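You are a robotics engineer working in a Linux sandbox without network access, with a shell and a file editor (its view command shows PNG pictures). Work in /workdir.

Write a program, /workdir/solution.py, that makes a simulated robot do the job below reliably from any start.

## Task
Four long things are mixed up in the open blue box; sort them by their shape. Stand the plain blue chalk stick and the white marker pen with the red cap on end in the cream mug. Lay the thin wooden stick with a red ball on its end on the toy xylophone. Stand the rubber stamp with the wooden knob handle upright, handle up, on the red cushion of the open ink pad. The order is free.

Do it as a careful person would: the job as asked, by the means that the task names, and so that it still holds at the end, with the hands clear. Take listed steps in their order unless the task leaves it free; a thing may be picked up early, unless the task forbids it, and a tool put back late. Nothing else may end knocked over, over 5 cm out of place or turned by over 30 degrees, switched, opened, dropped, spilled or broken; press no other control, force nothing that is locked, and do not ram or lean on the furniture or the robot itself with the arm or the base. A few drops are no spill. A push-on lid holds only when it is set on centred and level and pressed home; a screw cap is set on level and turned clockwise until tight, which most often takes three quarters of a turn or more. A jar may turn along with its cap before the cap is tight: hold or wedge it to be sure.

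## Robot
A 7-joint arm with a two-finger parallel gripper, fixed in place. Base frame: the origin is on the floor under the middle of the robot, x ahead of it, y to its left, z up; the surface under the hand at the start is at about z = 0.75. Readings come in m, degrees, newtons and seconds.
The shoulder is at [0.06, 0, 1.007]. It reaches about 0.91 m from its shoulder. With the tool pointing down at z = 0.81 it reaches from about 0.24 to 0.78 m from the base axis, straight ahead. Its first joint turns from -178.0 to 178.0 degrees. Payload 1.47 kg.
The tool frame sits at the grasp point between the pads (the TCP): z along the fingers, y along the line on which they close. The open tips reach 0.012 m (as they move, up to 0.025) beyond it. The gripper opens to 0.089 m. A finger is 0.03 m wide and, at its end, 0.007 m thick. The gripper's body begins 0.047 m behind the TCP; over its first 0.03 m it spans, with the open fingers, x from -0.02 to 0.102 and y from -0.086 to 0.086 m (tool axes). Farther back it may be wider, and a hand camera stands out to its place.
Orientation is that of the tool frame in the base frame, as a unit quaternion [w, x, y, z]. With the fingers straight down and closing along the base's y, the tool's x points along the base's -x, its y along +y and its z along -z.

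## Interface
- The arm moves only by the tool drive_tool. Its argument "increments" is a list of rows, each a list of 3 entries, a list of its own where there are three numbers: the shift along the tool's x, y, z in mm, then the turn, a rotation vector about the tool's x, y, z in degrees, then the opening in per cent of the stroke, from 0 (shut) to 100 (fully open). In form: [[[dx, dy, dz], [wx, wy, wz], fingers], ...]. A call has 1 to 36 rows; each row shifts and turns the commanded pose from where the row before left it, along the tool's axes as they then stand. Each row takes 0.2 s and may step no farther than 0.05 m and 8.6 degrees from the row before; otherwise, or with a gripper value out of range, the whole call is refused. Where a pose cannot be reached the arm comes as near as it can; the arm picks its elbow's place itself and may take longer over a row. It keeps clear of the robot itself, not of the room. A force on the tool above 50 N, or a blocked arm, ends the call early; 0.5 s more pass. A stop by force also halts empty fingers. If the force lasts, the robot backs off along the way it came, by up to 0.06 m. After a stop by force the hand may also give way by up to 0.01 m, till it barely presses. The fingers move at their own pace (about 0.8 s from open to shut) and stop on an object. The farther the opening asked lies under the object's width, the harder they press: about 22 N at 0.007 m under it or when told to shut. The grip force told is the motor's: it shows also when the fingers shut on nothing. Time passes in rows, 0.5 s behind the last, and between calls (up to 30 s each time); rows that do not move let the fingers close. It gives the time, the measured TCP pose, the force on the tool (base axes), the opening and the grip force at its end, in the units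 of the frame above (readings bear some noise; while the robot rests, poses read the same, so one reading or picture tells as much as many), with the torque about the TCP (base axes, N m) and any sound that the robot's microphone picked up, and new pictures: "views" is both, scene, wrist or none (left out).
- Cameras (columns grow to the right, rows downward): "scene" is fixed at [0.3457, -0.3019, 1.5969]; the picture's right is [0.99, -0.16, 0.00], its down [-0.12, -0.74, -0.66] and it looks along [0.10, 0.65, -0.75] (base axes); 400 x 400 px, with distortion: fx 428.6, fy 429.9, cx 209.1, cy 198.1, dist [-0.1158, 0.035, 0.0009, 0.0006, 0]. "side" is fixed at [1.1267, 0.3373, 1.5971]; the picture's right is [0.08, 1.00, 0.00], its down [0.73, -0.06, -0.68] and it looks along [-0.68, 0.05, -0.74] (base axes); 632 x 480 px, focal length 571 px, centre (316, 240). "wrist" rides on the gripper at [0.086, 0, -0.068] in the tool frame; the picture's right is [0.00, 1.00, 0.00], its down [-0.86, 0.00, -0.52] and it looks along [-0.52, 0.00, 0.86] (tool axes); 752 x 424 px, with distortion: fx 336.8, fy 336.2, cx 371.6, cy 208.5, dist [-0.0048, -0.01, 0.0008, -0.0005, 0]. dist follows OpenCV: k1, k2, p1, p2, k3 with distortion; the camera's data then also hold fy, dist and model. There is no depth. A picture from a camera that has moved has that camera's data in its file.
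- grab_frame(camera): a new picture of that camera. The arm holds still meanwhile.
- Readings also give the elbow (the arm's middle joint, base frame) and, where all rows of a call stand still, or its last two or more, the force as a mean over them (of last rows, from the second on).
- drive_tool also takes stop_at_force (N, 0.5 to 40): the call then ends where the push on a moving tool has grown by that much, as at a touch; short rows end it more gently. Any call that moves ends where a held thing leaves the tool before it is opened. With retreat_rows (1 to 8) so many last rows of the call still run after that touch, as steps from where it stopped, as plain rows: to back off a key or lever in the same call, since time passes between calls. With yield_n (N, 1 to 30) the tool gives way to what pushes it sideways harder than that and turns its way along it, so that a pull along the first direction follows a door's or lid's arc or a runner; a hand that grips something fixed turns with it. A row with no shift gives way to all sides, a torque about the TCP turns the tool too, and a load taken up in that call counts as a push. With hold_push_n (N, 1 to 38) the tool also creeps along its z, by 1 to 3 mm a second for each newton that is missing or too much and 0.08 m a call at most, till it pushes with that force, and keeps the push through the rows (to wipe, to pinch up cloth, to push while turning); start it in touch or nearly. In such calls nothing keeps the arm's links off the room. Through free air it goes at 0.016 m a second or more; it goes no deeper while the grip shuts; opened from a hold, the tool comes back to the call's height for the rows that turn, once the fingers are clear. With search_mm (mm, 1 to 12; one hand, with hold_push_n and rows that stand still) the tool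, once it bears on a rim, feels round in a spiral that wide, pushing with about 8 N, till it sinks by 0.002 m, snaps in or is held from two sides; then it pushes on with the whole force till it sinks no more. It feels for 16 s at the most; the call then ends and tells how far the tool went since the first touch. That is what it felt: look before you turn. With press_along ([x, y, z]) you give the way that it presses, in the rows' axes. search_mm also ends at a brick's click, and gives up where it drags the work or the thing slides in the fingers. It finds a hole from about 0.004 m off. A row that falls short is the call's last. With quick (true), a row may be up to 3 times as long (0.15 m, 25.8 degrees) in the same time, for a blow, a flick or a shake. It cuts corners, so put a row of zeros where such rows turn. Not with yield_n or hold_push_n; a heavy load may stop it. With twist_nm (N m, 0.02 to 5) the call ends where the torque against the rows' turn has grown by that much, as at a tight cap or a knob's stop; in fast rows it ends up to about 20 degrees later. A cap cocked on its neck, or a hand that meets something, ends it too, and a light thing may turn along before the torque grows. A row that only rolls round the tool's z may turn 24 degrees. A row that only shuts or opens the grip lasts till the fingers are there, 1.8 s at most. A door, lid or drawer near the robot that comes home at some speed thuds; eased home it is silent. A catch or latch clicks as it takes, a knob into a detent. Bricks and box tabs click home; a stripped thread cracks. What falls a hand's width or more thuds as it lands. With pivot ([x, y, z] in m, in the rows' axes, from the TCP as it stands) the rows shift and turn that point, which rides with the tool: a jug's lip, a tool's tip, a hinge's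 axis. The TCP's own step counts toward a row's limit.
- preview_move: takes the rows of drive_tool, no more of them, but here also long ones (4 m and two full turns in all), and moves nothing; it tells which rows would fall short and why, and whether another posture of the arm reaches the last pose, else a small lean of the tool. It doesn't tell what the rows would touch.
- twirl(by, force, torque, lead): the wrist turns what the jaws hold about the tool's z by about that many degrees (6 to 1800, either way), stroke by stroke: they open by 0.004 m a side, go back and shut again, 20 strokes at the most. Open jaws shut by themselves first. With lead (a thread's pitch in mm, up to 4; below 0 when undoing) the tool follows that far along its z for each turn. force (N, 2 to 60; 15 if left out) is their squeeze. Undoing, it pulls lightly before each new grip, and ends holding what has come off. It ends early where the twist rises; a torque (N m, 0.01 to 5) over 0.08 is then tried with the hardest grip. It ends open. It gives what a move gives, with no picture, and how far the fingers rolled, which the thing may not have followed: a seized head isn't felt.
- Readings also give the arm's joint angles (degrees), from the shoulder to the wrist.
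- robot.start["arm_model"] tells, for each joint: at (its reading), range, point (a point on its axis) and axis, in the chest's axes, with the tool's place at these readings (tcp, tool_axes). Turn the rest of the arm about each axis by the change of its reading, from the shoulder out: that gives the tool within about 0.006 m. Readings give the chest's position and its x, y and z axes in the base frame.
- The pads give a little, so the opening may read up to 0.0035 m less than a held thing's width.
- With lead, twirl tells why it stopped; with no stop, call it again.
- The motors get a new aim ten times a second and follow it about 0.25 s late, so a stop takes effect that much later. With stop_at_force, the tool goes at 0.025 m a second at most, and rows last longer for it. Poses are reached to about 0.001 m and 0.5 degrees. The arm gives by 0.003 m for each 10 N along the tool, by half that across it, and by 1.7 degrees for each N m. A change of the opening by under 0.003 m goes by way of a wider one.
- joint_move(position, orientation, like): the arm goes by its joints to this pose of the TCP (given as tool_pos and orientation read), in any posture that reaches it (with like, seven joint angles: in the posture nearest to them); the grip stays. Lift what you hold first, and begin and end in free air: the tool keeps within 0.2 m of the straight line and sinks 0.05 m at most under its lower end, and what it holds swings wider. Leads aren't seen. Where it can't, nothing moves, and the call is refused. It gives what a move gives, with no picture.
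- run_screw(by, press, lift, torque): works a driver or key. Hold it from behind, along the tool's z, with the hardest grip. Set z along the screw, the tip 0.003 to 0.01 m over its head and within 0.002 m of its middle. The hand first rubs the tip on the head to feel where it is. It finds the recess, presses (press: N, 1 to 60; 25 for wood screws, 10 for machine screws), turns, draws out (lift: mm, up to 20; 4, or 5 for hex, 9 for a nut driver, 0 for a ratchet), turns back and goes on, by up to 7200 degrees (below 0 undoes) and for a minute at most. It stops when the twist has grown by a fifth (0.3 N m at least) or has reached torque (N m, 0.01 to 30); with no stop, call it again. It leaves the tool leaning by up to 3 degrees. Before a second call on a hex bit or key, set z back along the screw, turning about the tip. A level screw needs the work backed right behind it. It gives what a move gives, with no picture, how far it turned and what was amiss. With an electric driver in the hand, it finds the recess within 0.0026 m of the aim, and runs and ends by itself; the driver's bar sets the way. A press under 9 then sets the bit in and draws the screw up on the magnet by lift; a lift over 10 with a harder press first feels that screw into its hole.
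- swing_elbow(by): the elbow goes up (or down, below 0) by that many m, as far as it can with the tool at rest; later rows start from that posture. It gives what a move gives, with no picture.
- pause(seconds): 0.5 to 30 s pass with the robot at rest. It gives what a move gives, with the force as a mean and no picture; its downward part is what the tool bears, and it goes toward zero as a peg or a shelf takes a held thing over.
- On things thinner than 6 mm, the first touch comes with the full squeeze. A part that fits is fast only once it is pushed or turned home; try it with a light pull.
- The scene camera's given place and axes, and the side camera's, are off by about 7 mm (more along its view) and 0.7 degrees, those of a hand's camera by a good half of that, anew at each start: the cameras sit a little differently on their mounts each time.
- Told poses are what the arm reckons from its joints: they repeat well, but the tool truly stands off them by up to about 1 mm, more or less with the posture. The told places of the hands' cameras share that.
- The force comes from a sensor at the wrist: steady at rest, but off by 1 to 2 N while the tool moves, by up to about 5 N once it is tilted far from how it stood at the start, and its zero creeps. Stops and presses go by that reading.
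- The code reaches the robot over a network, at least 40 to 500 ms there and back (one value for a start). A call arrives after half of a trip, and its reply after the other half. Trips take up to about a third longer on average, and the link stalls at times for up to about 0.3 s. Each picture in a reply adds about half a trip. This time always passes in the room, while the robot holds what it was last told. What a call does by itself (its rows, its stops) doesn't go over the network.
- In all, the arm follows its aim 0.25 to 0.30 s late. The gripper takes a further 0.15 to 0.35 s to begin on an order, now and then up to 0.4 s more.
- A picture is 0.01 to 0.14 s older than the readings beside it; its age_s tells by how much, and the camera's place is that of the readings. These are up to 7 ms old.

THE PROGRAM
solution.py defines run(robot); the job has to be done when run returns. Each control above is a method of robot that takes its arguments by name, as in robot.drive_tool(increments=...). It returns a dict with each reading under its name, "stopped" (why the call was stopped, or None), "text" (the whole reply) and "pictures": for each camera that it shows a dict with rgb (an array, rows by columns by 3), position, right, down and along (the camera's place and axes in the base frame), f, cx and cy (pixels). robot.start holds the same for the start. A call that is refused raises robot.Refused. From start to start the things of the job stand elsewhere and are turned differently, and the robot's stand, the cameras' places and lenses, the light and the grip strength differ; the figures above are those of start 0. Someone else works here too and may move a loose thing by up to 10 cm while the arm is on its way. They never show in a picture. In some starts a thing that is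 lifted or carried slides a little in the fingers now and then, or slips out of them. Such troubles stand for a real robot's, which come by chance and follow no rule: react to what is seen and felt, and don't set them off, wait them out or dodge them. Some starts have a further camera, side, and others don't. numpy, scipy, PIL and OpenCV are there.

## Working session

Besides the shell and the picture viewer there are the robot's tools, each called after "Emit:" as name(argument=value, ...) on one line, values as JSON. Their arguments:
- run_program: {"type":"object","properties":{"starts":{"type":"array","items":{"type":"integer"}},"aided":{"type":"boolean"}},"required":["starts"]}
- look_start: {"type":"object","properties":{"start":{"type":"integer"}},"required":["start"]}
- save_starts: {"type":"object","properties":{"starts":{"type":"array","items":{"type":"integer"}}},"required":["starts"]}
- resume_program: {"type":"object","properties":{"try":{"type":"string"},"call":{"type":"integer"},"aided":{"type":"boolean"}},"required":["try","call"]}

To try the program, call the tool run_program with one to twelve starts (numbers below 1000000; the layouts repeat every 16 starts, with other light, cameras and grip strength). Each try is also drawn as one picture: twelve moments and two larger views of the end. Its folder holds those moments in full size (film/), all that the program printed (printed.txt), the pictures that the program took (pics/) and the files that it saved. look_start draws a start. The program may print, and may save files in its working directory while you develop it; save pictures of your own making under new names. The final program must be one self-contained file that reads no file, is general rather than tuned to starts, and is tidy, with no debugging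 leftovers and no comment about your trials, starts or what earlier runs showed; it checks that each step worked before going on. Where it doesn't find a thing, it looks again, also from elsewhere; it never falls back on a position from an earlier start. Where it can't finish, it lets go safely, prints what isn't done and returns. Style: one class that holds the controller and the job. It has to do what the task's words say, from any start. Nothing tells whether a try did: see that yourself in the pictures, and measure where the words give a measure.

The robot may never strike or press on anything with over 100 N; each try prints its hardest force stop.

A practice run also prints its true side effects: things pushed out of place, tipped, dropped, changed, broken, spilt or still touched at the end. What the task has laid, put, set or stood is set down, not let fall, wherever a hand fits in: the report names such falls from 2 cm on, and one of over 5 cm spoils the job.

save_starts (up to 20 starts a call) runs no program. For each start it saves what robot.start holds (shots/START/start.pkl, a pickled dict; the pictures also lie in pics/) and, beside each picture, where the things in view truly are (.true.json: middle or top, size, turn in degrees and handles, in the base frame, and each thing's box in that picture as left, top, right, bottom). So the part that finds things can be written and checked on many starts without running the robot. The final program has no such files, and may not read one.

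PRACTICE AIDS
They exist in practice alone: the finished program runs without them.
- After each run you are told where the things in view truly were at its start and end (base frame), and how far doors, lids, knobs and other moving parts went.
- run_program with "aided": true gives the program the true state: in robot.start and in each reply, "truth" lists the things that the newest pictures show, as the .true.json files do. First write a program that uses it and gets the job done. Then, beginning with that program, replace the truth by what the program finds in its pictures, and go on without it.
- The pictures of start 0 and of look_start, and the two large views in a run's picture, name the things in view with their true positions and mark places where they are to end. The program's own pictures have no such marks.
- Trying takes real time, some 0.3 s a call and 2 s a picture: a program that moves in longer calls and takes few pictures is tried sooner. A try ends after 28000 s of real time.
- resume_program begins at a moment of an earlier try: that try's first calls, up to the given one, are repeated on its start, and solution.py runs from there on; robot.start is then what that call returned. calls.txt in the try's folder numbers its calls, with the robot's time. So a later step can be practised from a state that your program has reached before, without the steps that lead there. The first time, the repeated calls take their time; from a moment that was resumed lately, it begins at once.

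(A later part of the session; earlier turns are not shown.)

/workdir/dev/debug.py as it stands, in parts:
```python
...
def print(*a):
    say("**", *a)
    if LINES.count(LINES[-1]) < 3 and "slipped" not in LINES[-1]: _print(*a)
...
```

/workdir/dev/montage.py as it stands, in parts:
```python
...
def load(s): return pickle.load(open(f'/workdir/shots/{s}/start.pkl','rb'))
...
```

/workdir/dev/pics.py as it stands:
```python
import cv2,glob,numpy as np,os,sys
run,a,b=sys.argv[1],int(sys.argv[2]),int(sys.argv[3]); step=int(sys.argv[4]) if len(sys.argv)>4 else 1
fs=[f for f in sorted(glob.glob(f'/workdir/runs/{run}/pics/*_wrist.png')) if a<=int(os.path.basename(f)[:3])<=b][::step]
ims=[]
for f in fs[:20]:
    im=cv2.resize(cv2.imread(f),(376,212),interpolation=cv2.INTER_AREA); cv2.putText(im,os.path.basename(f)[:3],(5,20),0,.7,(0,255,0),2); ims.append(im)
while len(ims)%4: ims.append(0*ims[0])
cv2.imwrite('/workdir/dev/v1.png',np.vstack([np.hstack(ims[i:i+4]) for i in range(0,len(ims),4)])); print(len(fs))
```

View /workdir/dev/va.png

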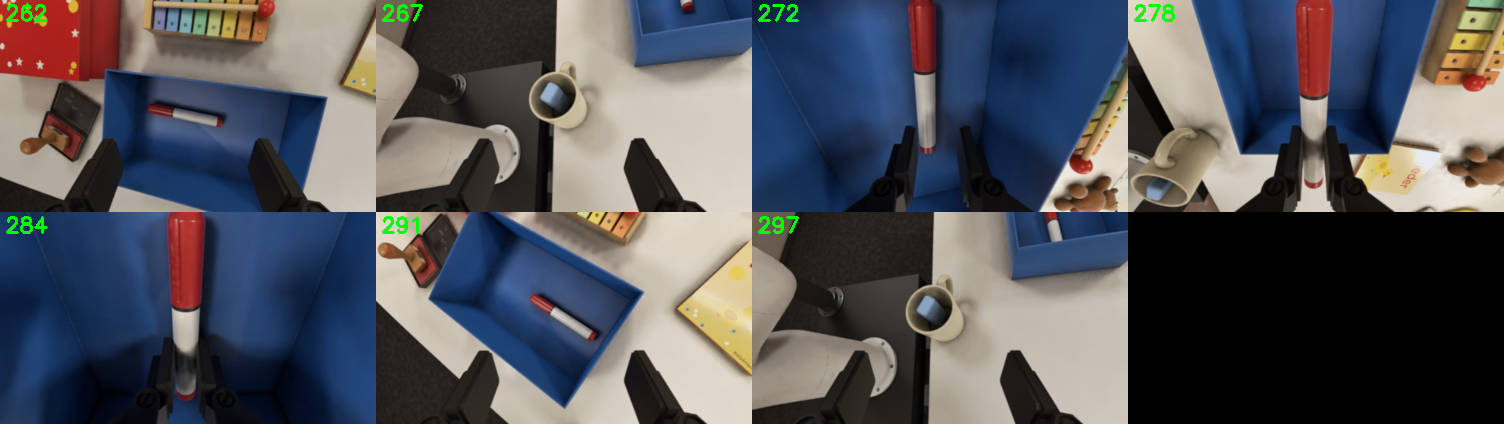

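View /workdir/dev/vb.png

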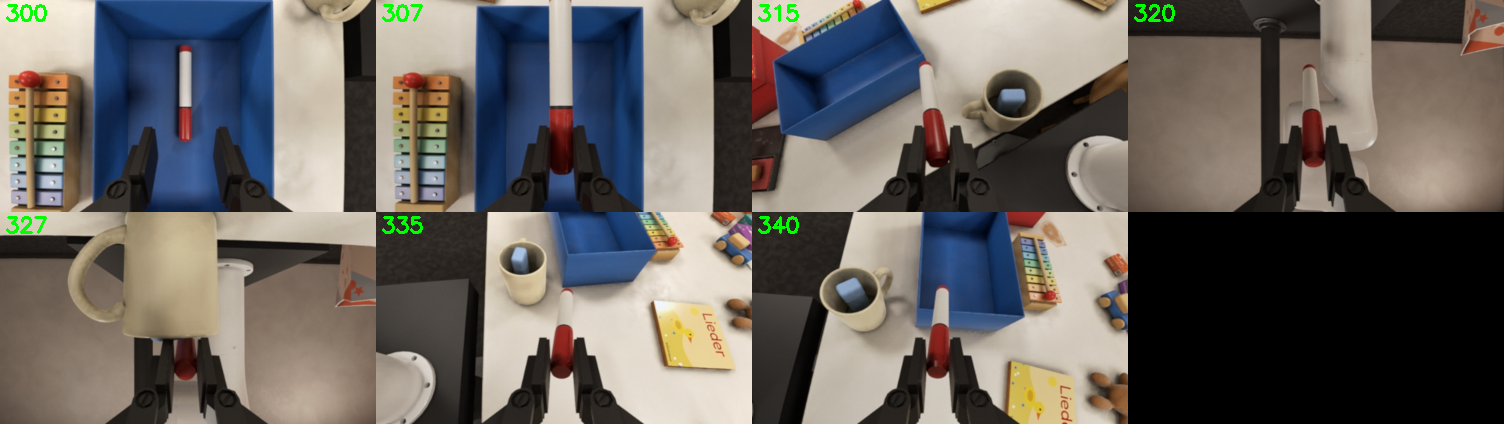

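```bash
cd /workdir; python3 dev/pics.py 043_start8024 307 363; sed -n 265,345p runs/043_start8024/calls.txt | tr '\n' ';' | cut -c1-3000; ls runs/043_start8024; cat src/e_plan.py
```

```text
19
265 598.3 s joint_move;266 599.8 s joint_move;267 600.6 s drive_tool;268 602.2 s joint_move;269 603.7 s joint_move;270 605.8 s joint_move;271 606.6 s drive_tool;272 610.5 s joint_move;273 614.2 s joint_move;274 615.0 s drive_tool;275 619.6 s joint_move;276 620.5 s drive_tool;277 625.2 s drive_tool;278 626.0 s drive_tool;279 629.5 s drive_tool;280 637.3 s drive_tool;281 638.5 s drive_tool;282 639.3 s drive_tool;283 643.1 s drive_tool;284 644.6 s joint_move;285 646.1 s joint_move;286 648.2 s joint_move;287 649.0 s drive_tool;288 652.8 s joint_move;289 656.5 s joint_move;290 657.4 s drive_tool;291 660.7 s joint_move;292 661.5 s drive_tool;293 663.3 s joint_move;294 664.1 s drive_tool;295 666.4 s joint_move;296 667.8 s joint_move;297 669.2 s joint_move;298 670.0 s drive_tool;299 674.3 s joint_move;300 675.1 s drive_tool;301 678.7 s joint_move;302 682.2 s joint_move;303 683.0 s drive_tool;304 685.8 s joint_move;305 686.6 s drive_tool;306 689.5 s joint_move;307 691.8 s drive_tool;308 698.0 s joint_move;309 698.8 s drive_tool;310 702.1 s joint_move;311 705.3 s joint_move;312 706.1 s drive_tool;313 711.9 s joint_move;314 712.7 s drive_tool;315 717.8 s joint_move;316 718.6 s drive_tool;317 722.6 s joint_move;318 725.6 s joint_move;319 726.4 s drive_tool;320 730.7 s joint_move;321 731.5 s drive_tool;322 736.8 s joint_move;323 737.6 s drive_tool;324 743.1 s joint_move;325 743.9 s drive_tool;326 748.7 s joint_move;327 749.5 s drive_tool;328 754.2 s joint_move;329 755.0 s drive_tool;330 760.2 s joint_move;331 761.0 s drive_tool;332 765.5 s joint_move;333 766.3 s drive_tool;334 768.2 s joint_move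;335 769.1 s drive_tool;336 771.2 s joint_move;337 772.0 s drive_tool;338 776.0 s joint_move;339 776.8 s drive_tool;340 779.7 s joint_move;341 780.5 s drive_tool;342 783.6 s joint_move;343 784.4 s drive_tool;344 787.2 s joint_move;345 788.0 s drive_tool;
calls.txt
film
film.png
pics
printed.txt
solution.py


# ---------------------------------------------------------------- planning
# The hand comes to everything straight from above, so a height map tells what is in its way.

CELL = 0.001
MARGINS = (2, 3, 5, 8, 12)                 # in cells
PENALTIES = (np.inf, 1.0, 0.6, 0.3, 0.1)   # for coming within each margin
FINGER_GAP = 0.0018                        # between the fingertips and what a thing lies on
LINE_OF_SIGHT = np.linspace((0.075, 0, -0.05), (0.04, 0, -0.02), 20)   # from the camera toward the fingers
COST_LIMITS = (7, 12, 16, 22, 30)          # what a plan may cost before the next set of stages is tried
BOX_LEEWAY = 0.045                         # how far the box may be moved
LIFT = 0.135                               # how far the hand rises to carry a thing over the others
RELEASE_GAP = 0.007                        # how much wider than a thing the fingers open to let go


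def make_world(arm, poses, bodies, clutter):
    """What the planner knows: height maps of the known bodies, one for each margin, and of all else."""
    points = np.concatenate(bodies)[:, :2]
    corner = points.min(0) - 0.3
    heights = np.full(((points.max(0) + 0.3 - corner) / CELL).astype(int), TABLE, np.float32)
    grid = np.dstack(np.meshgrid(MAP_CELLS, MAP_CELLS, indexing="ij"))
    clutter, bare = clutter.copy(), clutter <= TABLE
    for body in bodies:
        cells = np.round((body[:, :2] - corner) / CELL).astype(np.int32)
        cv2.fillConvexPoly(heights, cv2.convexHull(cells[:, ::-1].copy()), float(body[:, 2].max()))
        near = over(body, grid, 0.015)
        clutter[near], bare[near] = TABLE, False
    layers = []
    for margin, step in zip(MARGINS, np.diff(MARGINS, prepend=0)):
        disc = np.hypot(*np.mgrid[-step:step + 1, -step:step + 1]) < step + 0.3
        heights = cv2.dilate(heights, disc.astype(np.uint8))
        # Tall things are also kept away from upward; low surfaces are there to be touched.
        layers.append(np.where(heights > TABLE + 0.06, heights + margin * CELL, heights - 0.003))
    return SimpleNamespace(arm=arm, poses=poses, corner=corner, layers=layers, clutter=clutter - 0.003,
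                           bare=bare)


def look_up(heights, corner, cell, places):
    rows, columns = (np.clip(((places[:, i] - corner[i]) / cell + 0.5).astype(int), 0, heights.shape[i] - 1)
                     for i in (0, 1))
    return heights[rows, columns]


def crowding(world, poses, points):
    """For each pose, the cost of the points it carries coming near to anything."""
    places = carry(poses, points)
    low = places[..., 2] < TABLE + 0.15
    rows, places = np.nonzero(low)[0], places[low]
    sunk = look_up(world.clutter, (MAP_CELLS[0],) * 2, 0.01, places) - places[:, 2]
    cost = 4 * np.sqrt(np.bincount(rows, np.maximum(sunk, 0), len(poses)))   # unknown things may be lower
    for penalty, layer in zip(PENALTIES[::-1], world.layers[::-1]):
        near = look_up(layer, world.corner, CELL, places) > places[:, 2]
        rows, places = rows[near], places[near]
        cost[np.unique(rows)] += penalty
    return cost


def leaning(world, tools):
    """The cost of the tool's lean alone; inf where the arm is plainly too short."""
    lean = np.degrees(np.arccos(np.clip(-tools[..., 2, 2], -1, 1)))
    reach = np.linalg.norm(tools[..., :3, 3] - 0.25 * tools[..., :3, 2] - world.arm.shoulder, axis=-1)
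    cost = (lean / 70) ** 2 + (lean / 58) ** 6 + (3 * tools[..., 2, 1]) ** 4
    return np.where((lean < 68) & (reach < 0.73), cost, np.inf)


def tool_cost(world, tools, openings):
    """The cost of the hand's nearness to things and of the arm's posture, at and above these poses."""
    cost = np.zeros(len(tools))
    for opening in np.unique(openings):
        for stride in (15, 1):   # a few of the hand's points already rule out most poses
            some = (openings == opening) & np.isfinite(cost)
            cost[some] = crowding(world, tools[some], hand_skin(round(opening, 3))[::stride])
    for rise in (0.0, LIFT):
        some = np.isfinite(cost)
        if some.any():
            cost[some] += postures(world.arm, shift(z=rise) @ tools[some])[1] / 2
    return cost


def grips(item, upright):
    """Where a thing may be pinched: place along it, depth behind the fingertips, direction about it, width, cost."""
    if item is CHALK:
        # Lying, it is too heavy to be held level by its end.
        places = (0.011, 0.02, 0.027, 0.048, 0.069, 0.076, 0.085) if upright else (0.028, 0.038, 0.048, 0.058, 0.068)
        return [(place, 0.013, angle, width, extra + ((place - 0.048) / (0.026 if upright else 0.012)) ** 2)
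                for place in places for angle, width, extra in ((0, 0.02, 0.0), (90, 0.031, 0.3))]
    if item is STAMP:
        by_knob = [(0.062, depth, angle, 0.032, cost) for angle in range(0, 180, 15)
                   for depth, cost in ((0.026, 0.0), (0.019, 0.3), (0.013, 0.8))]
        return by_knob if upright else by_knob + [(0.013, 0.015, 0, 0.062, 1.0), (0.013, 0.015, 90, 0.032, 1.0)]
    if item is MARKER:
        return [(place, 0.013, 90, 0.018, 20 * abs(place - 0.07))
                for place in (0.017, 0.027, 0.045, 0.07, 0.095, 0.108, 0.118)]
    return [(place, 0.013, 90, 0.008, 30 * abs(place - 0.108)) for place in (0.03, 0.06, 0.085, 0.108, 0.13)]


def pinches(point, closing, depth, width, floor):
    """Tool poses that pinch at a point with the fingertips above a floor, with their openings and costs."""
    z = (closing[2] * closing - UP) / np.sqrt(1 - closing[2] ** 2)
    grip = shift(*point)
    grip[:3, :3] = np.c_[np.cross(closing, z), closing, z]
    tools = grip @ turn("y", np.arange(-56, 57, 8.0)) @ shift(z=depth - fingertip(width))
    pads = carry(tools, cuboid((-FINGER_HALF, FINGER_HALF), (0,), (fingertip(width),)))
    for spare, cost in ((0.024, 0.0), (0.012, 0.8)):
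        tips = carry(tools, np.concatenate(finger_bodies(width + spare) + finger_bodies(width)))
        rise = np.maximum(0, floor - tips[..., 2].min(1))
        for tool, bite in zip(shift(z=rise) @ tools, point[2] - rise - pads[..., 2].min(1)):
            if bite > 0.002:
                yield tool, width + spare, cost + np.exp(1 - bite / 0.002)


def grasps(world, item, pose):
    """Ways to take a thing: tool poses, the thing's poses in the tool frame, widths, openings and costs."""
    floor = carry(pose, item.points)[:, 2].min() + FINGER_GAP
    upright = abs(pose[2, 2]) > 0.8
    choices = grips(item, upright)
    if not upright and abs(pose[2, 2]) > 0.1 and item is not STAMP:   # held shallowly, it can be laid flat again
        choices += [(place, 0.005, angle, width, cost + 1) for place, _, angle, width, cost in choices]
    entries = []
    for roll in (0,) if upright or item is STAMP else (0, 12, -12):   # it rolls flush with slanted fingers
        rolled = pose @ turn("z", roll)
        for place, depth, angle, width, cost in choices:
            closing = (rolled @ turn("z", angle))[:3, 0]
            entries += [(tool, invert(tool) @ rolled, width, opening, cost + extra + abs(closing[2]) / 0.2)
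                        for side in (1, -1) if abs(closing[2]) < 0.6 for tool, opening, extra
                        in pinches(pose[:3, 3] + place * pose[:3, 2], side * closing, depth, width, floor)]
    tools, held, widths, openings, costs = (np.array(column) for column in zip(*entries))
    costs += np.where(carry(held, item.points)[..., 2].min(1) > -0.04, leaning(world, tools), np.inf)
    if item is MARKER:   # seen end on, it could swing in the fingers unnoticed
        sight = carry(held, item.middle[None])[:, 0] - LINE_OF_SIGHT[0]
        costs += 4.0 * (np.abs((sight * held[:, :3, 2]).sum(1)) > 0.87 * np.linalg.norm(sight, axis=1))
    some = np.isfinite(costs)
    costs[some] += (tool_cost(world, tools[some], openings[some])
                    + np.minimum(0.7, crowding(world, tools[some], LINE_OF_SIGHT)))
    some = np.isfinite(costs)
    return SimpleNamespace(tools=tools[some], held=held[some], widths=widths[some], openings=openings[some],
                           costs=costs[some])


def end_over_end(item):
    return shift(z=item.length) @ turn("x", 180)


def with_crowding(world, item, entries):
    """The poses and costs of (pose, cost) entries, with the cost of the thing coming near to others."""
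    poses, costs = (np.array(column) for column in zip(*entries))
    return poses, costs + crowding(world, poses, skin(item.bodies, 0.005))


def goals(world, item):
    """The poses in which a thing is where it belongs, with a cost for each."""
    home = HOMES[item.name]
    surface = world.poses[home.name] @ shift(z=surface_height(home))
    if item is STAMP:
        entries = [(surface @ turn("z", half + off), (off / 18) ** 2)
                   for half in (0, 180) for off in (0, 8, -8, 16, -16)]
    elif item is MALLET:
        along = [(off, item.length / 2, (off / 10) ** 2) for off in (0, 8, -8, 16, -16)]
        across = [(off, 0.105, 4.0) for off in (70, 90, 110)]
        entries = [(surface @ shift(-0.006) @ turn("z", half + off) @ shift(-middle) @ item.rests[0] @ turn("z", roll),
                    cost + (roll / 20) ** 2)
                   for half in (0, 180) for off, middle, cost in along + across for roll in (0, 12, -12, 24, -24)]
    elif item is CHALK:   # off the middle, to leave room for the marker
        entries = [(surface @ turn("z", angle) @ shift(side) @ end, 0.0) for angle in range(0, 360, 20)
                   for side in (0.006, -0.006) for end in (np.eye(4), end_over_end(item))]
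    else:
        x, y = (grid.ravel() for grid in np.meshgrid(*[np.arange(-0.026, 0.027, 0.002)] * 2))
        spots = surface @ shift(x, y)
        blocked = look_up(world.layers[0], world.corner, CELL, spots[:, :3, 3]) > surface[2, 3] + 0.003
        room = np.hypot(x[:, None] - x[blocked], y[:, None] - y[blocked]).min(1)
        spot = spots[np.minimum(room, 0.034 - np.hypot(x, y)).argmax()]
        entries = [(spot @ turn("z", angle) @ end, extra) for angle in range(0, 360, 15)
                   for end, extra in ((np.eye(4), 0.0), (end_over_end(item), 1.0 * (item is MARKER)))]
    return with_crowding(world, item, entries)


def stages(world, item):
    """Sets of poses in which a thing could be set down to be taken anew, with their costs.

    The first are in the box, the others on the roomiest patches of bare table within easy reach."""
    rests = [shift(*-carry(rest, item.middle[None])[0, :2]) @ rest
             for rest in (item.rests[:1] if item is MARKER else item.rests)]
    floor = world.poses[BOX.name] @ shift(z=surface_height(BOX))
    yield with_crowding(world, item, [(floor @ shift(x) @ turn("z", angle) @ rest, 1.0)
                                      for x in (0.05, -0.05) for angle in (0, 180) for rest in rests])
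    grid = np.dstack(np.meshgrid(MAP_CELLS, MAP_CELLS, indexing="ij"))
    room = 0.01 * cv2.distanceTransform(world.bare.astype(np.uint8), cv2.DIST_L2, 5)
    ease = np.minimum(room, 0.14) - 0.2 * np.abs(np.linalg.norm(grid - world.arm.shoulder[:2], axis=2) - 0.45)
    for first in (0, 22, 11):
        spot = grid[np.unravel_index(ease.argmax(), ease.shape)]
        ease[np.linalg.norm(grid - spot, axis=2) < 0.1] -= 0.05
        yield with_crowding(world, item, [(shift(*spot, TABLE) @ turn("z", angle) @ rest, 1.0)
                                          for angle in range(first, 360, 45) for rest in rests])


def best_move(world, holds, poses, costs):
    """The cheapest way to bring a thing to one of some poses: (cost, which hold, which pose)."""
    tools = poses @ invert(holds.held)[:, None]
    bounds = holds.costs[:, None] + costs + leaning(world, tools)
    order = np.argsort(bounds, axis=None)[:min(np.isfinite(bounds).sum(), 6000)]
    best = np.inf, None, None
    for first in range(0, len(order), 300):
        rows, columns = np.unravel_index(order[first:first + 300], bounds.shape)
        if bounds[rows[0], columns[0]] > best[0] - 0.3:
            break
        total = bounds[rows, columns] + tool_cost(world, tools[rows, columns], holds.widths[rows] + RELEASE_GAP)
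        if total.min() < best[0]:
            best = total.min(), rows[total.argmin()], columns[total.argmin()]
    return best


def plan(world, item, holds):
    """The best of some holds, the pose to bring the thing to with it, and whether that is its goal; or None.

    Where no hold will do for the goal, the thing goes to a stage on the way there."""
    poses, costs = goals(world, item)
    count, detours = len(poses), stages(world, item)
    for limit in COST_LIMITS if len(holds.costs) else ():
        if limit > COST_LIMITS[0]:
            stops, stop_costs = next(detours)
            onward = [cost + best_move(world, grasps(world, item, stop), poses, costs)[0]
                      if np.isfinite(cost) else np.inf for stop, cost in zip(stops, stop_costs)]
            poses, costs = np.r_[poses, stops], np.r_[costs, onward]
        cost, row, column = best_move(world, holds, poses, costs)
        if cost < limit:
            return row, poses[column], column < count
    return None


def touches(world, item, pose, course):
    """Tool poses with the tips of the shut fingers on a thing, how far each is off it across its course, and costs."""
    points = carry(pose, skin(item.bodies, 0.004))
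    yaws = (75, 90, 105) if item.rolls else (0, 45, 75, 90, 105, 135)
    tilts = np.array([turn("z", half + yaw) @ turn("y", pitch) @ turn("x", 180 + roll) @ shift(z=-fingertip(0.0))
                      for half in (0, 180) for yaw in yaws for pitch in (0, 8, -8) for roll in (0, 20, -20)])
    entries = []
    for place in np.linspace(0.011, item.length - 0.011, 7):
        spot = pose[:3, 3] + place * pose[:3, 2]
        spot[2] = points[around(spot, 0.018)(points[:, :2]), 2].max()
        entries += [(tool, off, (off / 0.015) ** 2 + 10 * abs(place - item.middle[2]))
                    for off in np.linspace(-0.012, 0.012, 13 if item.rolls else 5)
                    for tool in shift(*spot) @ course @ shift(y=off) @ tilts]
    tools, offs, costs = (np.array(column) for column in zip(*entries))
    costs += 4 * leaning(world, tools) + tool_cost(world, tools, np.zeros(len(tools)))
    some = np.isfinite(costs)
    return tools[some], offs[some], costs[some]


def drag_stroke(world, item, pose, box_shift, random):
    """The tool poses between which the tips of the shut fingers draw a thing out into the open, or None.

    A round thing is rolled, and follows the fingers only half of their way. Where an end runs into
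    something, the thing is touched far from there, so that it turns. Unless it rolls freely it may
    take the box along, which has already moved by box_shift."""
    course = turn("z", heading(pose[:3, 2 if abs(pose[2, 2]) < 0.8 else 1]))
    tools, offs, costs = touches(world, item, pose, course)
    room = CELL * cv2.distanceTransform((world.layers[0] < TABLE + 0.06).astype(np.uint8), cv2.DIST_L2, 5)
    core = carry(pose, skin(item.bodies, 0.005) * (0.7, 0.7, 1))
    in_box = over(carry(world.poses[BOX.name], BOX.bodies[0]), pose[:3, 3])
    overlooked = 0.025 * in_box   # what else lies in the box may be nudged aside
    slides = (0, 0.015, -0.015, 0.03, -0.03)
    best = np.inf, None
    for along, across in product((0,) if item.rolls and in_box else slides,
                                 np.arange(-20, 21, 4) / 1000 if item.rolls else slides):
        way, rolled = course[:3, :2] @ (along, across), across * item.rolls
        stroke = way + rolled * course[:3, 1]
        passed = np.r_[core + way / 2, core + way]
        stuck = passed[look_up(world.layers[0], world.corner, CELL, passed) > passed[:, 2] + overlooked]
        lever = np.linalg.norm((tools[:, None, :3, 3] + way - stuck[::5])[..., :2], axis=2).min(1, initial=1.0)
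        some = np.nonzero((np.abs(offs + 1.2 * rolled) < 0.013) & (lever > 0.08))[0]
        shoves = in_box and (len(stuck) or not item.rolls) and np.linalg.norm(box_shift + stroke) > BOX_LEEWAY
        if shoves or not way.any() or not len(some):
            continue
        some = some[np.argsort(costs[some])[:200]]
        openness = np.minimum(look_up(room, world.corner, CELL, core + way), 0.08).mean()
        prospect = grasps(world, item, shift(*way) @ pose).costs.min(initial=5.0) - 150 * openness
        total = prospect + random.uniform(0, 1) + costs[some] + sum(
            tool_cost(world, shift(*share * stroke) @ tools[some], 0.0 * some) / 2 for share in (0.5, 1))
        if total.min() < best[0]:
            start = tools[some[total.argmin()]]
            best = total.min(), (start, shift(*stroke) @ start)
    return best[1]
```

View /workdir/dev/v1.png

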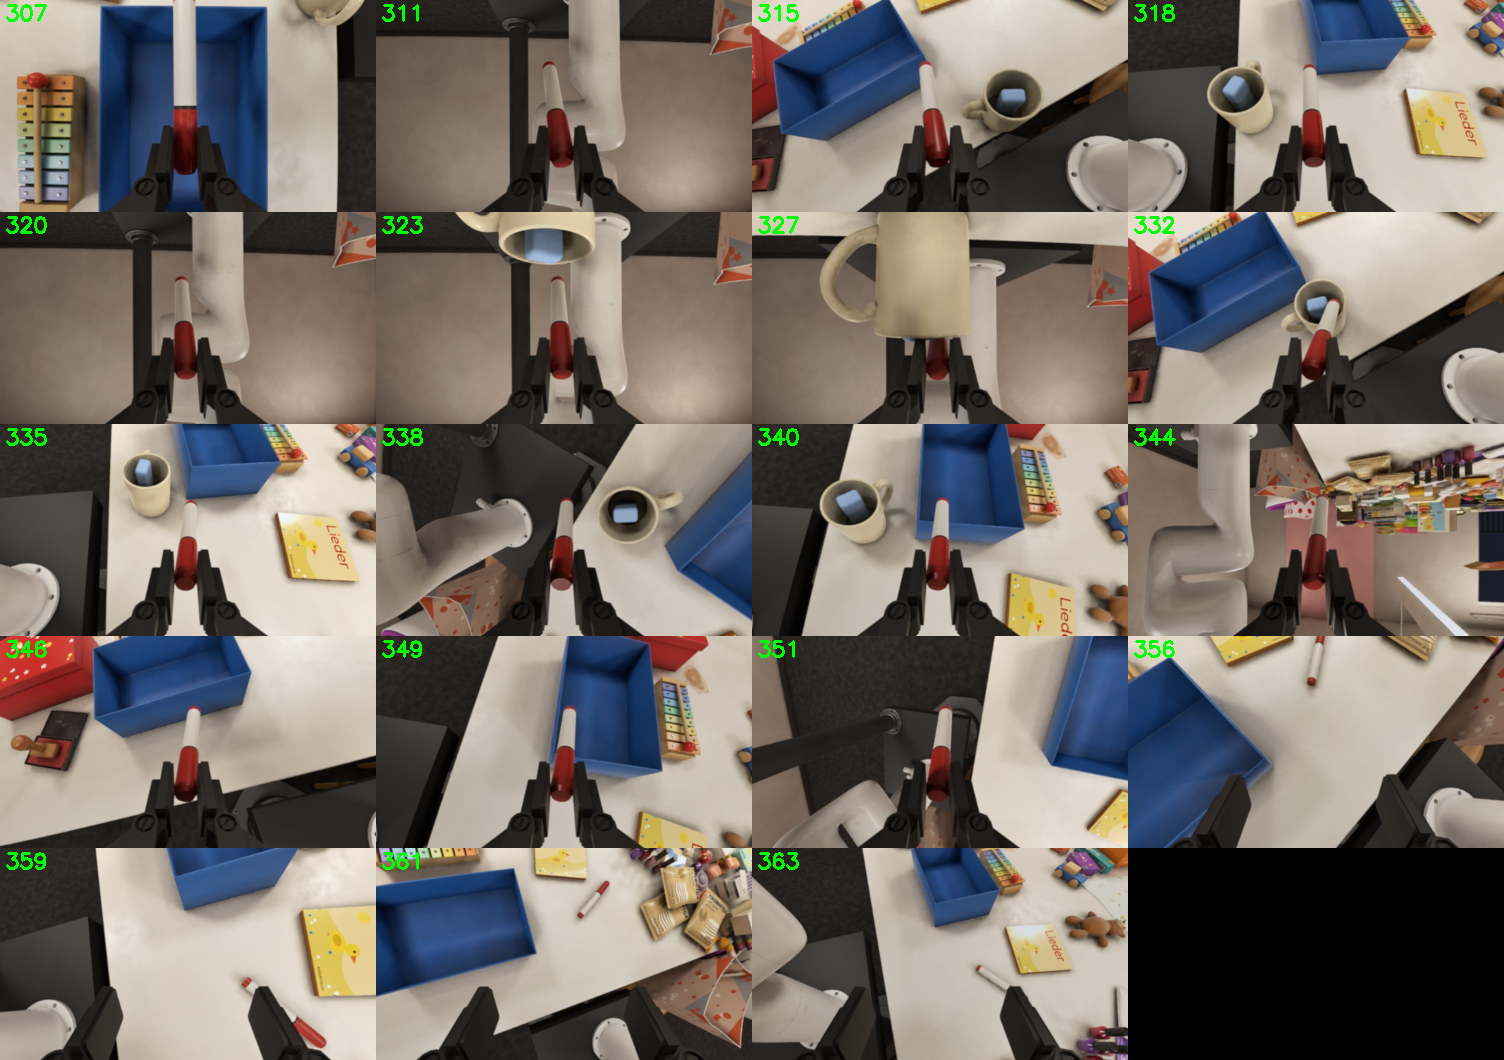

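```bash
cd /workdir; cat dev/h.py; cat runs/043_start8024/pics/344_wrist.json; python3 - <<'E'
import json,numpy as np
for n in (300,302,307,311,315,318,320,323,327,332,335,338,340,344,346,349):
    d=json.load(open(f'runs/043_start8024/pics/{n:03d}_wrist.json'))
    R=np.c_[d['right'],d['down'],d['along']]
    M=np.c_[[0,1,0],[-0.86,0,-0.52],[-0.52,0,0.86]]
    T=R@np.linalg.inv(M); p=np.array(d['position'])-T@np.array([0.086,0,-0.068])
    print(n,p.round(3),'z',T[:,2].round(2),'x',T[:,0].round(2),'lean',np.degrees(np.arccos(-T[2,2]/np.linalg.norm(T[:,2]))).round(0))
E
sed -n 1,200p src/d_*.py; grep -n "def hand_bodies" -B3 -A25 src/*.py
```

```text
"""h.py tag level runs...: survey + last round on recorded pictures, brightened so that the table's green is level (0: as is)"""
from lib import *
import os
cv2.setNumThreads(1)
def raw(run,level,which):
    fs=sorted(glob.glob(f'/workdir/runs/{run}/pics/*_wrist.png')); fs=[fs[i] for i in which(len(fs))]
    ps=[]
    for f in fs:
        p=json.load(open(f[:-3]+'json')); p['rgb']=cv2.imread(f)[:,:,::-1].copy(); ps.append(p)
    if level:
        g=[np.percentile(p['rgb'][:,:,1][np.ptp(p['rgb'].astype(int),axis=2)<50],75) for p in ps[:10]]
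        for p in ps: p['rgb']=np.clip(p['rgb']*(level/np.median(g)),0,255).astype(np.uint8)
    return ps
def views(run,level,which=lambda n:[*range(14),*range(n-8,n)]):
    white=None; V=[]
    for p in raw(run,level,which):
        white=table_white(p['rgb'],white); v=make_view(p,white,told_pose(p)); v.tool=v.pose@invert(M0); v.white=white; v.raw=p['rgb']
        V.append(masked(v,[carry(v.tool,b) for b in finger_bodies(STROKE)]))
    return V
def setup(V):
    pose=best_of(search(V[1:3],BOX,around(np.zeros(3),0.9),TABLE,BOX.rests))[0]
    C,pose=fit_camera(V[3:10],BOX.parts,pose)
    for v in V[:3]+V[10:]: v.pose=v.pose@C
    S=Sorter.__new__(Sorter); S.poses={BOX.name:pose}; S.traces={}; S.load=None; S.clutter=0; S.setbacks={}
    return S
def aimed(v):
    return on_level(v,v.centre[None],0.8)[0]
def trial(run,level,last=True,base=None):
    V=views(run,level); S=setup(V); box=S.middle(BOX); out={'white':np.median([v.white[1] for v in V]),'C':S.poses[BOX.name]}
    def one(key,W,item,allowed):
        pose,score=S.best_sighting(W,item,allowed)
        out[key]=(score,pose)
        if base and base[key][0]>SURE[item.name]: S.note(item,base[key][1])
        elif score>SURE[item.name]: S.note(item,pose)
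    for item in HOLDERS[1:]+LONG_THINGS:
        one('s '+item.name,V[7:10] if item.name in HOMES else V[3:7],item,around(box,0.2 if item.name in HOMES else 0.8))
    one('p chalk',V[10:12],CHALK,around(aimed(V[10]),0.2))
    one('p mug',V[12:14],MUG,around(aimed(V[12]),0.2))
    if last:
        for item in LONG_THINGS: S.poses.pop(item.name,None)
        for i,item in [(3,MARKER),(0,CHALK),(1,STAMP),(2,MALLET)]:
            W=V[14+2*i:16+2*i]; t=aimed(W[0])
            if item is not CHALK: one('e '+HOMES[item.name].name,W,HOMES[item.name],around(t,0.2))
            one('e '+item.name,W,item,around(t,0.12))
    return out
if __name__=='__main__':
    tag,level=sys.argv[1],int(sys.argv[2]); os.makedirs('h',exist_ok=True)
    for run in sys.argv[3:]:
        t=time.time(); b=f'h/old_0_{run}.pkl'; base=pickle.load(open(b,'rb')) if os.path.exists(b) and (tag,level)!=('old',0) and '7010' not in run else None
        o=trial(run,level,'7010' not in run,base); pickle.dump(o,open(f'h/{tag}_{level}_{run}.pkl','wb'))
        line=[]
        for k,(s,p) in ((k,x) for k,x in o.items() if k[1:2]==' '):
            item=ITEMS[k[2:]]; e=''
            if base and p is not None and base[k][1] is not None:
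                d=1000*np.linalg.norm(carry(p-base[k][1],item.middle[None])[0]); e='(%.0f)'%d if d>1.5 else ''
            line.append('%s%s %2d%s%s'%(k[0],k[2:5],100*s,'!' if s<=SURE[item.name] else '',e))
        print(run[9:],level,'w%d'%o['white'],' '.join(line),'%ds'%(time.time()-t),flush=True)
{"position": [0.3095, 0.304, 0.9662], "right": [0.9784, -0.2069, 0.0016], "down": [-0.0026, -0.0043, 1.0], "along": [-0.2069, -0.9784, -0.0047], "f": 336.8, "cx": 371.6, "cy": 208.5, "fy": 336.2, "dist": [-0.0048, -0.01, 0.0008, -0.0005, 0], "model": "radial", "age_s": 0.102}300 [0.449 0.306 0.902] z [ 0.   -0.53 -0.84] x [ 0.   -0.84  0.53] lean 32.0
302 [0.45  0.307 0.824] z [ 0.   -0.53 -0.84] x [-0.01 -0.84  0.53] lean 32.0
307 [0.449 0.306 0.914] z [ 0.   -0.53 -0.84] x [ 0.   -0.84  0.53] lean 32.0
311 [0.273 0.079 1.006] z [-0.84 -0.06 -0.52] x [ 0.52  0.03 -0.85] lean 58.0
315 [0.187 0.207 0.966] z [ 0.74 -0.26 -0.61] x [ 0.49 -0.41  0.76] lean 52.0
318 [ 0.31  -0.039  0.948] z [ 0.18  0.81 -0.54] x [0.01 0.55 0.83] lean 57.0
320 [0.273 0.079 1.006] z [-0.84 -0.06 -0.52] x [ 0.52  0.03 -0.85] lean 58.0
323 [0.273 0.079 0.941] z [-0.85 -0.05 -0.52] x [ 0.52  0.02 -0.85] lean 59.0
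327 [0.274 0.078 0.871] z [-0.85 -0.05 -0.52] x [ 0.52  0.03 -0.85] lean 58.0
332 [0.187 0.207 0.966] z [ 0.74 -0.26 -0.61] x [ 0.49 -0.41  0.77] lean 52.0
335 [ 0.311 -0.039  0.948] z [ 0.18  0.82 -0.54] x [0.02 0.54 0.83] lean 57.0
338 [0.249 0.156 1.004] z [-0.43  0.05 -0.89] x [-0.39  0.88  0.24] lean 26.0
340 [0.375 0.072 0.966] z [ 0.09  0.77 -0.62] x [-0.13  0.63  0.76] lean 52.0
344 [0.288 0.204 1.004] z [-0.17 -0.83 -0.52] x [ 0.11  0.51 -0.85] lean 59.0
346 [0.194 0.292 0.966] z [ 0.78 -0.07 -0.62] x [ 0.58 -0.27  0.76] lean 52.0
349 [0.364 0.102 0.966] z [ 0.02  0.78 -0.62] x [-0.2   0.61  0.76] lean 51.0


# ------------------------------------------------------------ arm and hand

STROKE = 0.0889
FINGER_HALF = 0.015
MAST = (-0.107, 0.16)   # the upright pole on the robot's stand


def fingertip(opening):
    """How far the fingertips reach beyond the TCP; they swing on parallel links."""
    return np.sqrt(0.055 ** 2 - (0.0355 - (STROKE - opening) / 2) ** 2) - 0.0299


def taper(near, far):
    """The corners of a body between two rectangles, each given as (z, x range, y range)."""
    return np.concatenate([cuboid(x, y, (z,)) for z, x, y in (near, far)])


def finger_bodies(opening):
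    tip, inner, across = fingertip(opening), opening / 2, (-FINGER_HALF, FINGER_HALF)
    blade = taper((tip, across, (inner, inner + 0.007)), (tip - 0.036, across, (inner, inner + 0.010)))
    root = taper((tip - 0.036, across, (inner, inner + 0.014)),
                 (tip - 0.066, across, (inner + 0.004, inner + 0.036)))
    return [body * [1, side, 1] for body in (blade, root) for side in (1, -1)]


def hand_bodies(opening):
    """The gripper without its fingers: knuckles, body, side block, camera, bracket and wrist."""
    wide = 0.058 + 0.028 * opening / STROKE
    return [taper((fingertip(opening) - 0.06, (-0.01, 0.01), (-wide, wide)), (-0.085, (-0.01, 0.01), (-wide, wide))),
            taper((-0.047, (-0.02, 0.02), (-0.053, 0.053)), (-0.077, (-0.023, 0.023), (-0.053, 0.053))),
            taper((-0.077, (-0.023, 0.023), (-0.053, 0.053)), (-0.15, (-0.04, 0.04), (-0.05, 0.05))),
            taper((-0.085, (-0.05, -0.02), (-0.02, 0.02)), (-0.135, (-0.052, -0.02), (-0.02, 0.02))),
            taper((-0.052, (0.07, 0.104), (-0.023, 0.023)), (-0.092, (0.07, 0.112), (-0.023, 0.023))),
            taper((-0.075, (0.07, 0.1), (-0.012, 0.012)), (-0.145, (0.02, 0.05), (-0.012, 0.012))),
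            taper((-0.15, (-0.042, 0.042), (-0.042, 0.042)), (-0.27, (-0.048, 0.048), (-0.048, 0.048)))]


@lru_cache
def hand_skin(opening):
    """Points on the fingers, in the gap between them and, with some room to spare, on the rest of the hand.

    Along the edges they lie so close that no thin wall passes between them."""
    gap = cuboid((-FINGER_HALF, FINGER_HALF), (-opening / 2, opening / 2), (fingertip(opening),) * 2)
    roomy = [body + 0.003 * np.sign(body - body.mean(0)) for body in hand_bodies(opening)]
    edges = [np.linspace(body[i], body[i | bit], int(np.linalg.norm(body[i] - body[i | bit]) / 0.005) + 2)
             for body in [gap] + finger_bodies(opening) + roomy for i in range(8) for bit in (1, 2, 4) if not i & bit]
    return np.concatenate(edges + [skin(roomy, 0.014)])


def make_arm(model, chest):
    """The arm's joints in the base frame, from the robot's own model of them."""
    tool = shift(*(chest + model["tcp"]))
    tool[:3, :3] = Rotation.from_matrix(np.transpose(model["tool_axes"])).as_matrix()
    axes = np.array(model["axis"])
    axes /= np.linalg.norm(axes, axis=1, keepdims=True)
    points = chest + model["point"]
    spins = np.zeros((7, 4, 4))   # how space moves as each joint turns
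    spins[:, :3, :3], spins[:, :3, 3] = np.cross(np.eye(3), axes[:, None]), np.cross(points, axes)
    limits = np.array(model["range"], float)
    limits[1, 0] = -46.0          # the elbow is kept from leaning far back
    return SimpleNamespace(at=np.array(model["at"]), limits=limits, axes=axes,
                           points=points, spins=spins, tool=tool, shoulder=points[1])


def forward(arm, joints):
    """For postures (n x 7): the tool poses, and each joint's axis and a point on it."""
    pose = np.tile(np.eye(4), (len(joints), 1, 1))
    axes, points = np.zeros((2, len(joints), 7, 3))
    for i, (axis, point, spin) in enumerate(zip(arm.axes, arm.points, arm.spins)):
        axes[:, i], points[:, i] = pose[:, :3, :3] @ axis, pose[:, :3, :3] @ point + pose[:, :3, 3]
        angle = np.radians(joints[:, i] - arm.at[i])[:, None, None]
        pose = pose @ (np.eye(4) + np.sin(angle) * spin + (1 - np.cos(angle)) * (spin @ spin))
    return pose @ arm.tool, axes, points


def from_column(arm, tools):
    """How near the hand comes to the axis of the robot's column."""
    hand = carry(tools, np.array([[0, 0.04, -0.03], [0, -0.04, -0.03], [0.08, 0, -0.07], [0, 0, -0.25]]))
    return np.linalg.norm((hand - arm.shoulder)[..., :2], axis=-1).min(-1)


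def postures(arm, tools):
    """Elbow-up joint angles for tool poses, and how awkward each is (inf: out of reach)."""
    wrist = tools[:, :3, 3] - 0.25 * tools[:, :3, 2] - arm.shoulder
    bearing = heading(wrist)
    joints = np.tile([0.0, 0, 0, 105, 0, 70, 0], (len(tools), 1))
    joints[:, 0] = bearing
    joints[:, 1] = np.interp(np.hypot(wrist[:, 0], wrist[:, 1]), (0.2, 0.75), (-30, 50))
    joints[:, 6] = wrap(bearing - heading(tools[:, :3, 1]) - 90)
    ease = np.array([1, 1, 0.15, 1, 0.6, 1, 1])
    for _ in range(25):
        poses, axes, points = forward(arm, joints)
        error = np.c_[tools[:, :3, 3] - poses[:, :3, 3],
                      0.15 * np.cross(poses[:, :3, :3], tools[:, :3, :3], axis=1).sum(2)]
        slopes = np.concatenate([np.cross(axes, poses[:, None, :3, 3] - points), 0.3 * axes], axis=2)
        weighted = slopes * ease[:, None]
        step = (weighted @ np.linalg.solve(np.swapaxes(slopes, 1, 2) @ weighted + 5e-4 * np.eye(6),
                                           error[..., None]))[..., 0]
        joints += np.degrees(step / np.maximum(1, np.abs(step).max(1, keepdims=True) / 0.4))
    joints = wrap(joints)
    room = np.minimum(joints - arm.limits[:, 0], arm.limits[:, 1] - joints).min(1)
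    near = from_column(arm, tools)
    stretch = np.linalg.norm(points[:, 4] - arm.shoulder, axis=1)
    cost = (np.exp((12 - room) / 8) + np.exp((0.18 - near) / 0.025) + np.exp((stretch - 0.635) / 0.01)
            + (joints[:, 2] / 60) ** 2 + (joints[:, 4] / 110) ** 2 + (joints[:, 6] / 250) ** 2
            + np.exp(-(joints[:, 5] / 15) ** 2) * (joints[:, 4] / 30) ** 2)
    flipped = np.einsum("nij,nij->n", poses[:, :3, :3], tools[:, :3, :3]) < 2.9
    cramped = (room < 6) | (near < 0.14) | (np.linalg.norm(points[:, 2, :2] - MAST, axis=1) < 0.1)
    cost[(np.linalg.norm(error, axis=1) > 0.001) | flipped | cramped] = np.inf
    return joints, cost


def between(start, end, stride):
    """Poses along the straight way from one pose to another, without the first."""
    distance, angle = apart(start, end)
    count = int(max(distance / stride, angle / 4)) + 1
    shares = np.arange(1, count + 1)[:, None] / count
    poses = shift(*(start[:3, 3] + shares * (end[:3, 3] - start[:3, 3])).T)
    poses[:, :3, :3] = start[:3, :3] @ Rotation.from_rotvec(shares * turning(start, end)).as_matrix()
    return poses
src/d_arm.py-25-    return [body * [1, side, 1] for body in (blade, root) for side in (1, -1)]
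src/d_arm.py-26-
src/d_arm.py-27-
src/d_arm.py:28:def hand_bodies(opening):
src/d_arm.py-29-    """The gripper without its fingers: knuckles, body, side block, camera, bracket and wrist."""
src/d_arm.py-30-    wide = 0.058 + 0.028 * opening / STROKE
src/d_arm.py-31-    return [taper((fingertip(opening) - 0.06, (-0.01, 0.01), (-wide, wide)), (-0.085, (-0.01, 0.01), (-wide, wide))),
src/d_arm.py-32-            taper((-0.047, (-0.02, 0.02), (-0.053, 0.053)), (-0.077, (-0.023, 0.023), (-0.053, 0.053))),
src/d_arm.py-33-            taper((-0.077, (-0.023, 0.023), (-0.053, 0.053)), (-0.15, (-0.04, 0.04), (-0.05, 0.05))),
src/d_arm.py-34-            taper((-0.085, (-0.05, -0.02), (-0.02, 0.02)), (-0.135, (-0.052, -0.02), (-0.02, 0.02))),
src/d_arm.py-35-            taper((-0.052, (0.07, 0.104), (-0.023, 0.023)), (-0.092, (0.07, 0.112), (-0.023, 0.023))),
src/d_arm.py-36-            taper((-0.075, (0.07, 0.1), (-0.012, 0.012)), (-0.145, (0.02, 0.05), (-0.012, 0.012))),
src/d_arm.py-37-            taper((-0.15, (-0.042, 0.042), (-0.042, 0.042)), (-0.27, (-0.048, 0.048), (-0.048, 0.048)))]
src/d_arm.py-38-
src/d_arm.py-39-
src/d_arm.py-40-@lru_cache
src/d_arm.py-41-def hand_skin(opening):
src/d_arm.py-42-    """Points on the fingers, in the gap between them and, with some room to spare, on the rest of the hand.
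src/d_arm.py-43-
src/d_arm.py-44-    Along the edges they lie so close that no thin wall passes between them."""
src/d_arm.py-45-    gap = cuboid((-FINGER_HALF, FINGER_HALF), (-opening / 2, opening / 2), (fingertip(opening),) * 2)
src/d_arm.py-46-    roomy = [body + 0.003 * np.sign(body - body.mean(0)) for body in hand_bodies(opening)]
src/d_arm.py-47-    edges = [np.linspace(body[i], body[i | bit], int(np.linalg.norm(body[i] - body[i | bit]) / 0.005) + 2)
src/d_arm.py-48-             for body in [gap] + finger_bodies(opening) + roomy for i in range(8) for bit in (1, 2, 4) if not i & bit]
src/d_arm.py-49-    return np.concatenate(edges + [skin(roomy, 0.014)])
src/d_arm.py-50-
src/d_arm.py-51-
src/d_arm.py-52-def make_arm(model, chest):
src/d_arm.py-53-    """The arm's joints in the base frame, from the robot's own model of them."""
```

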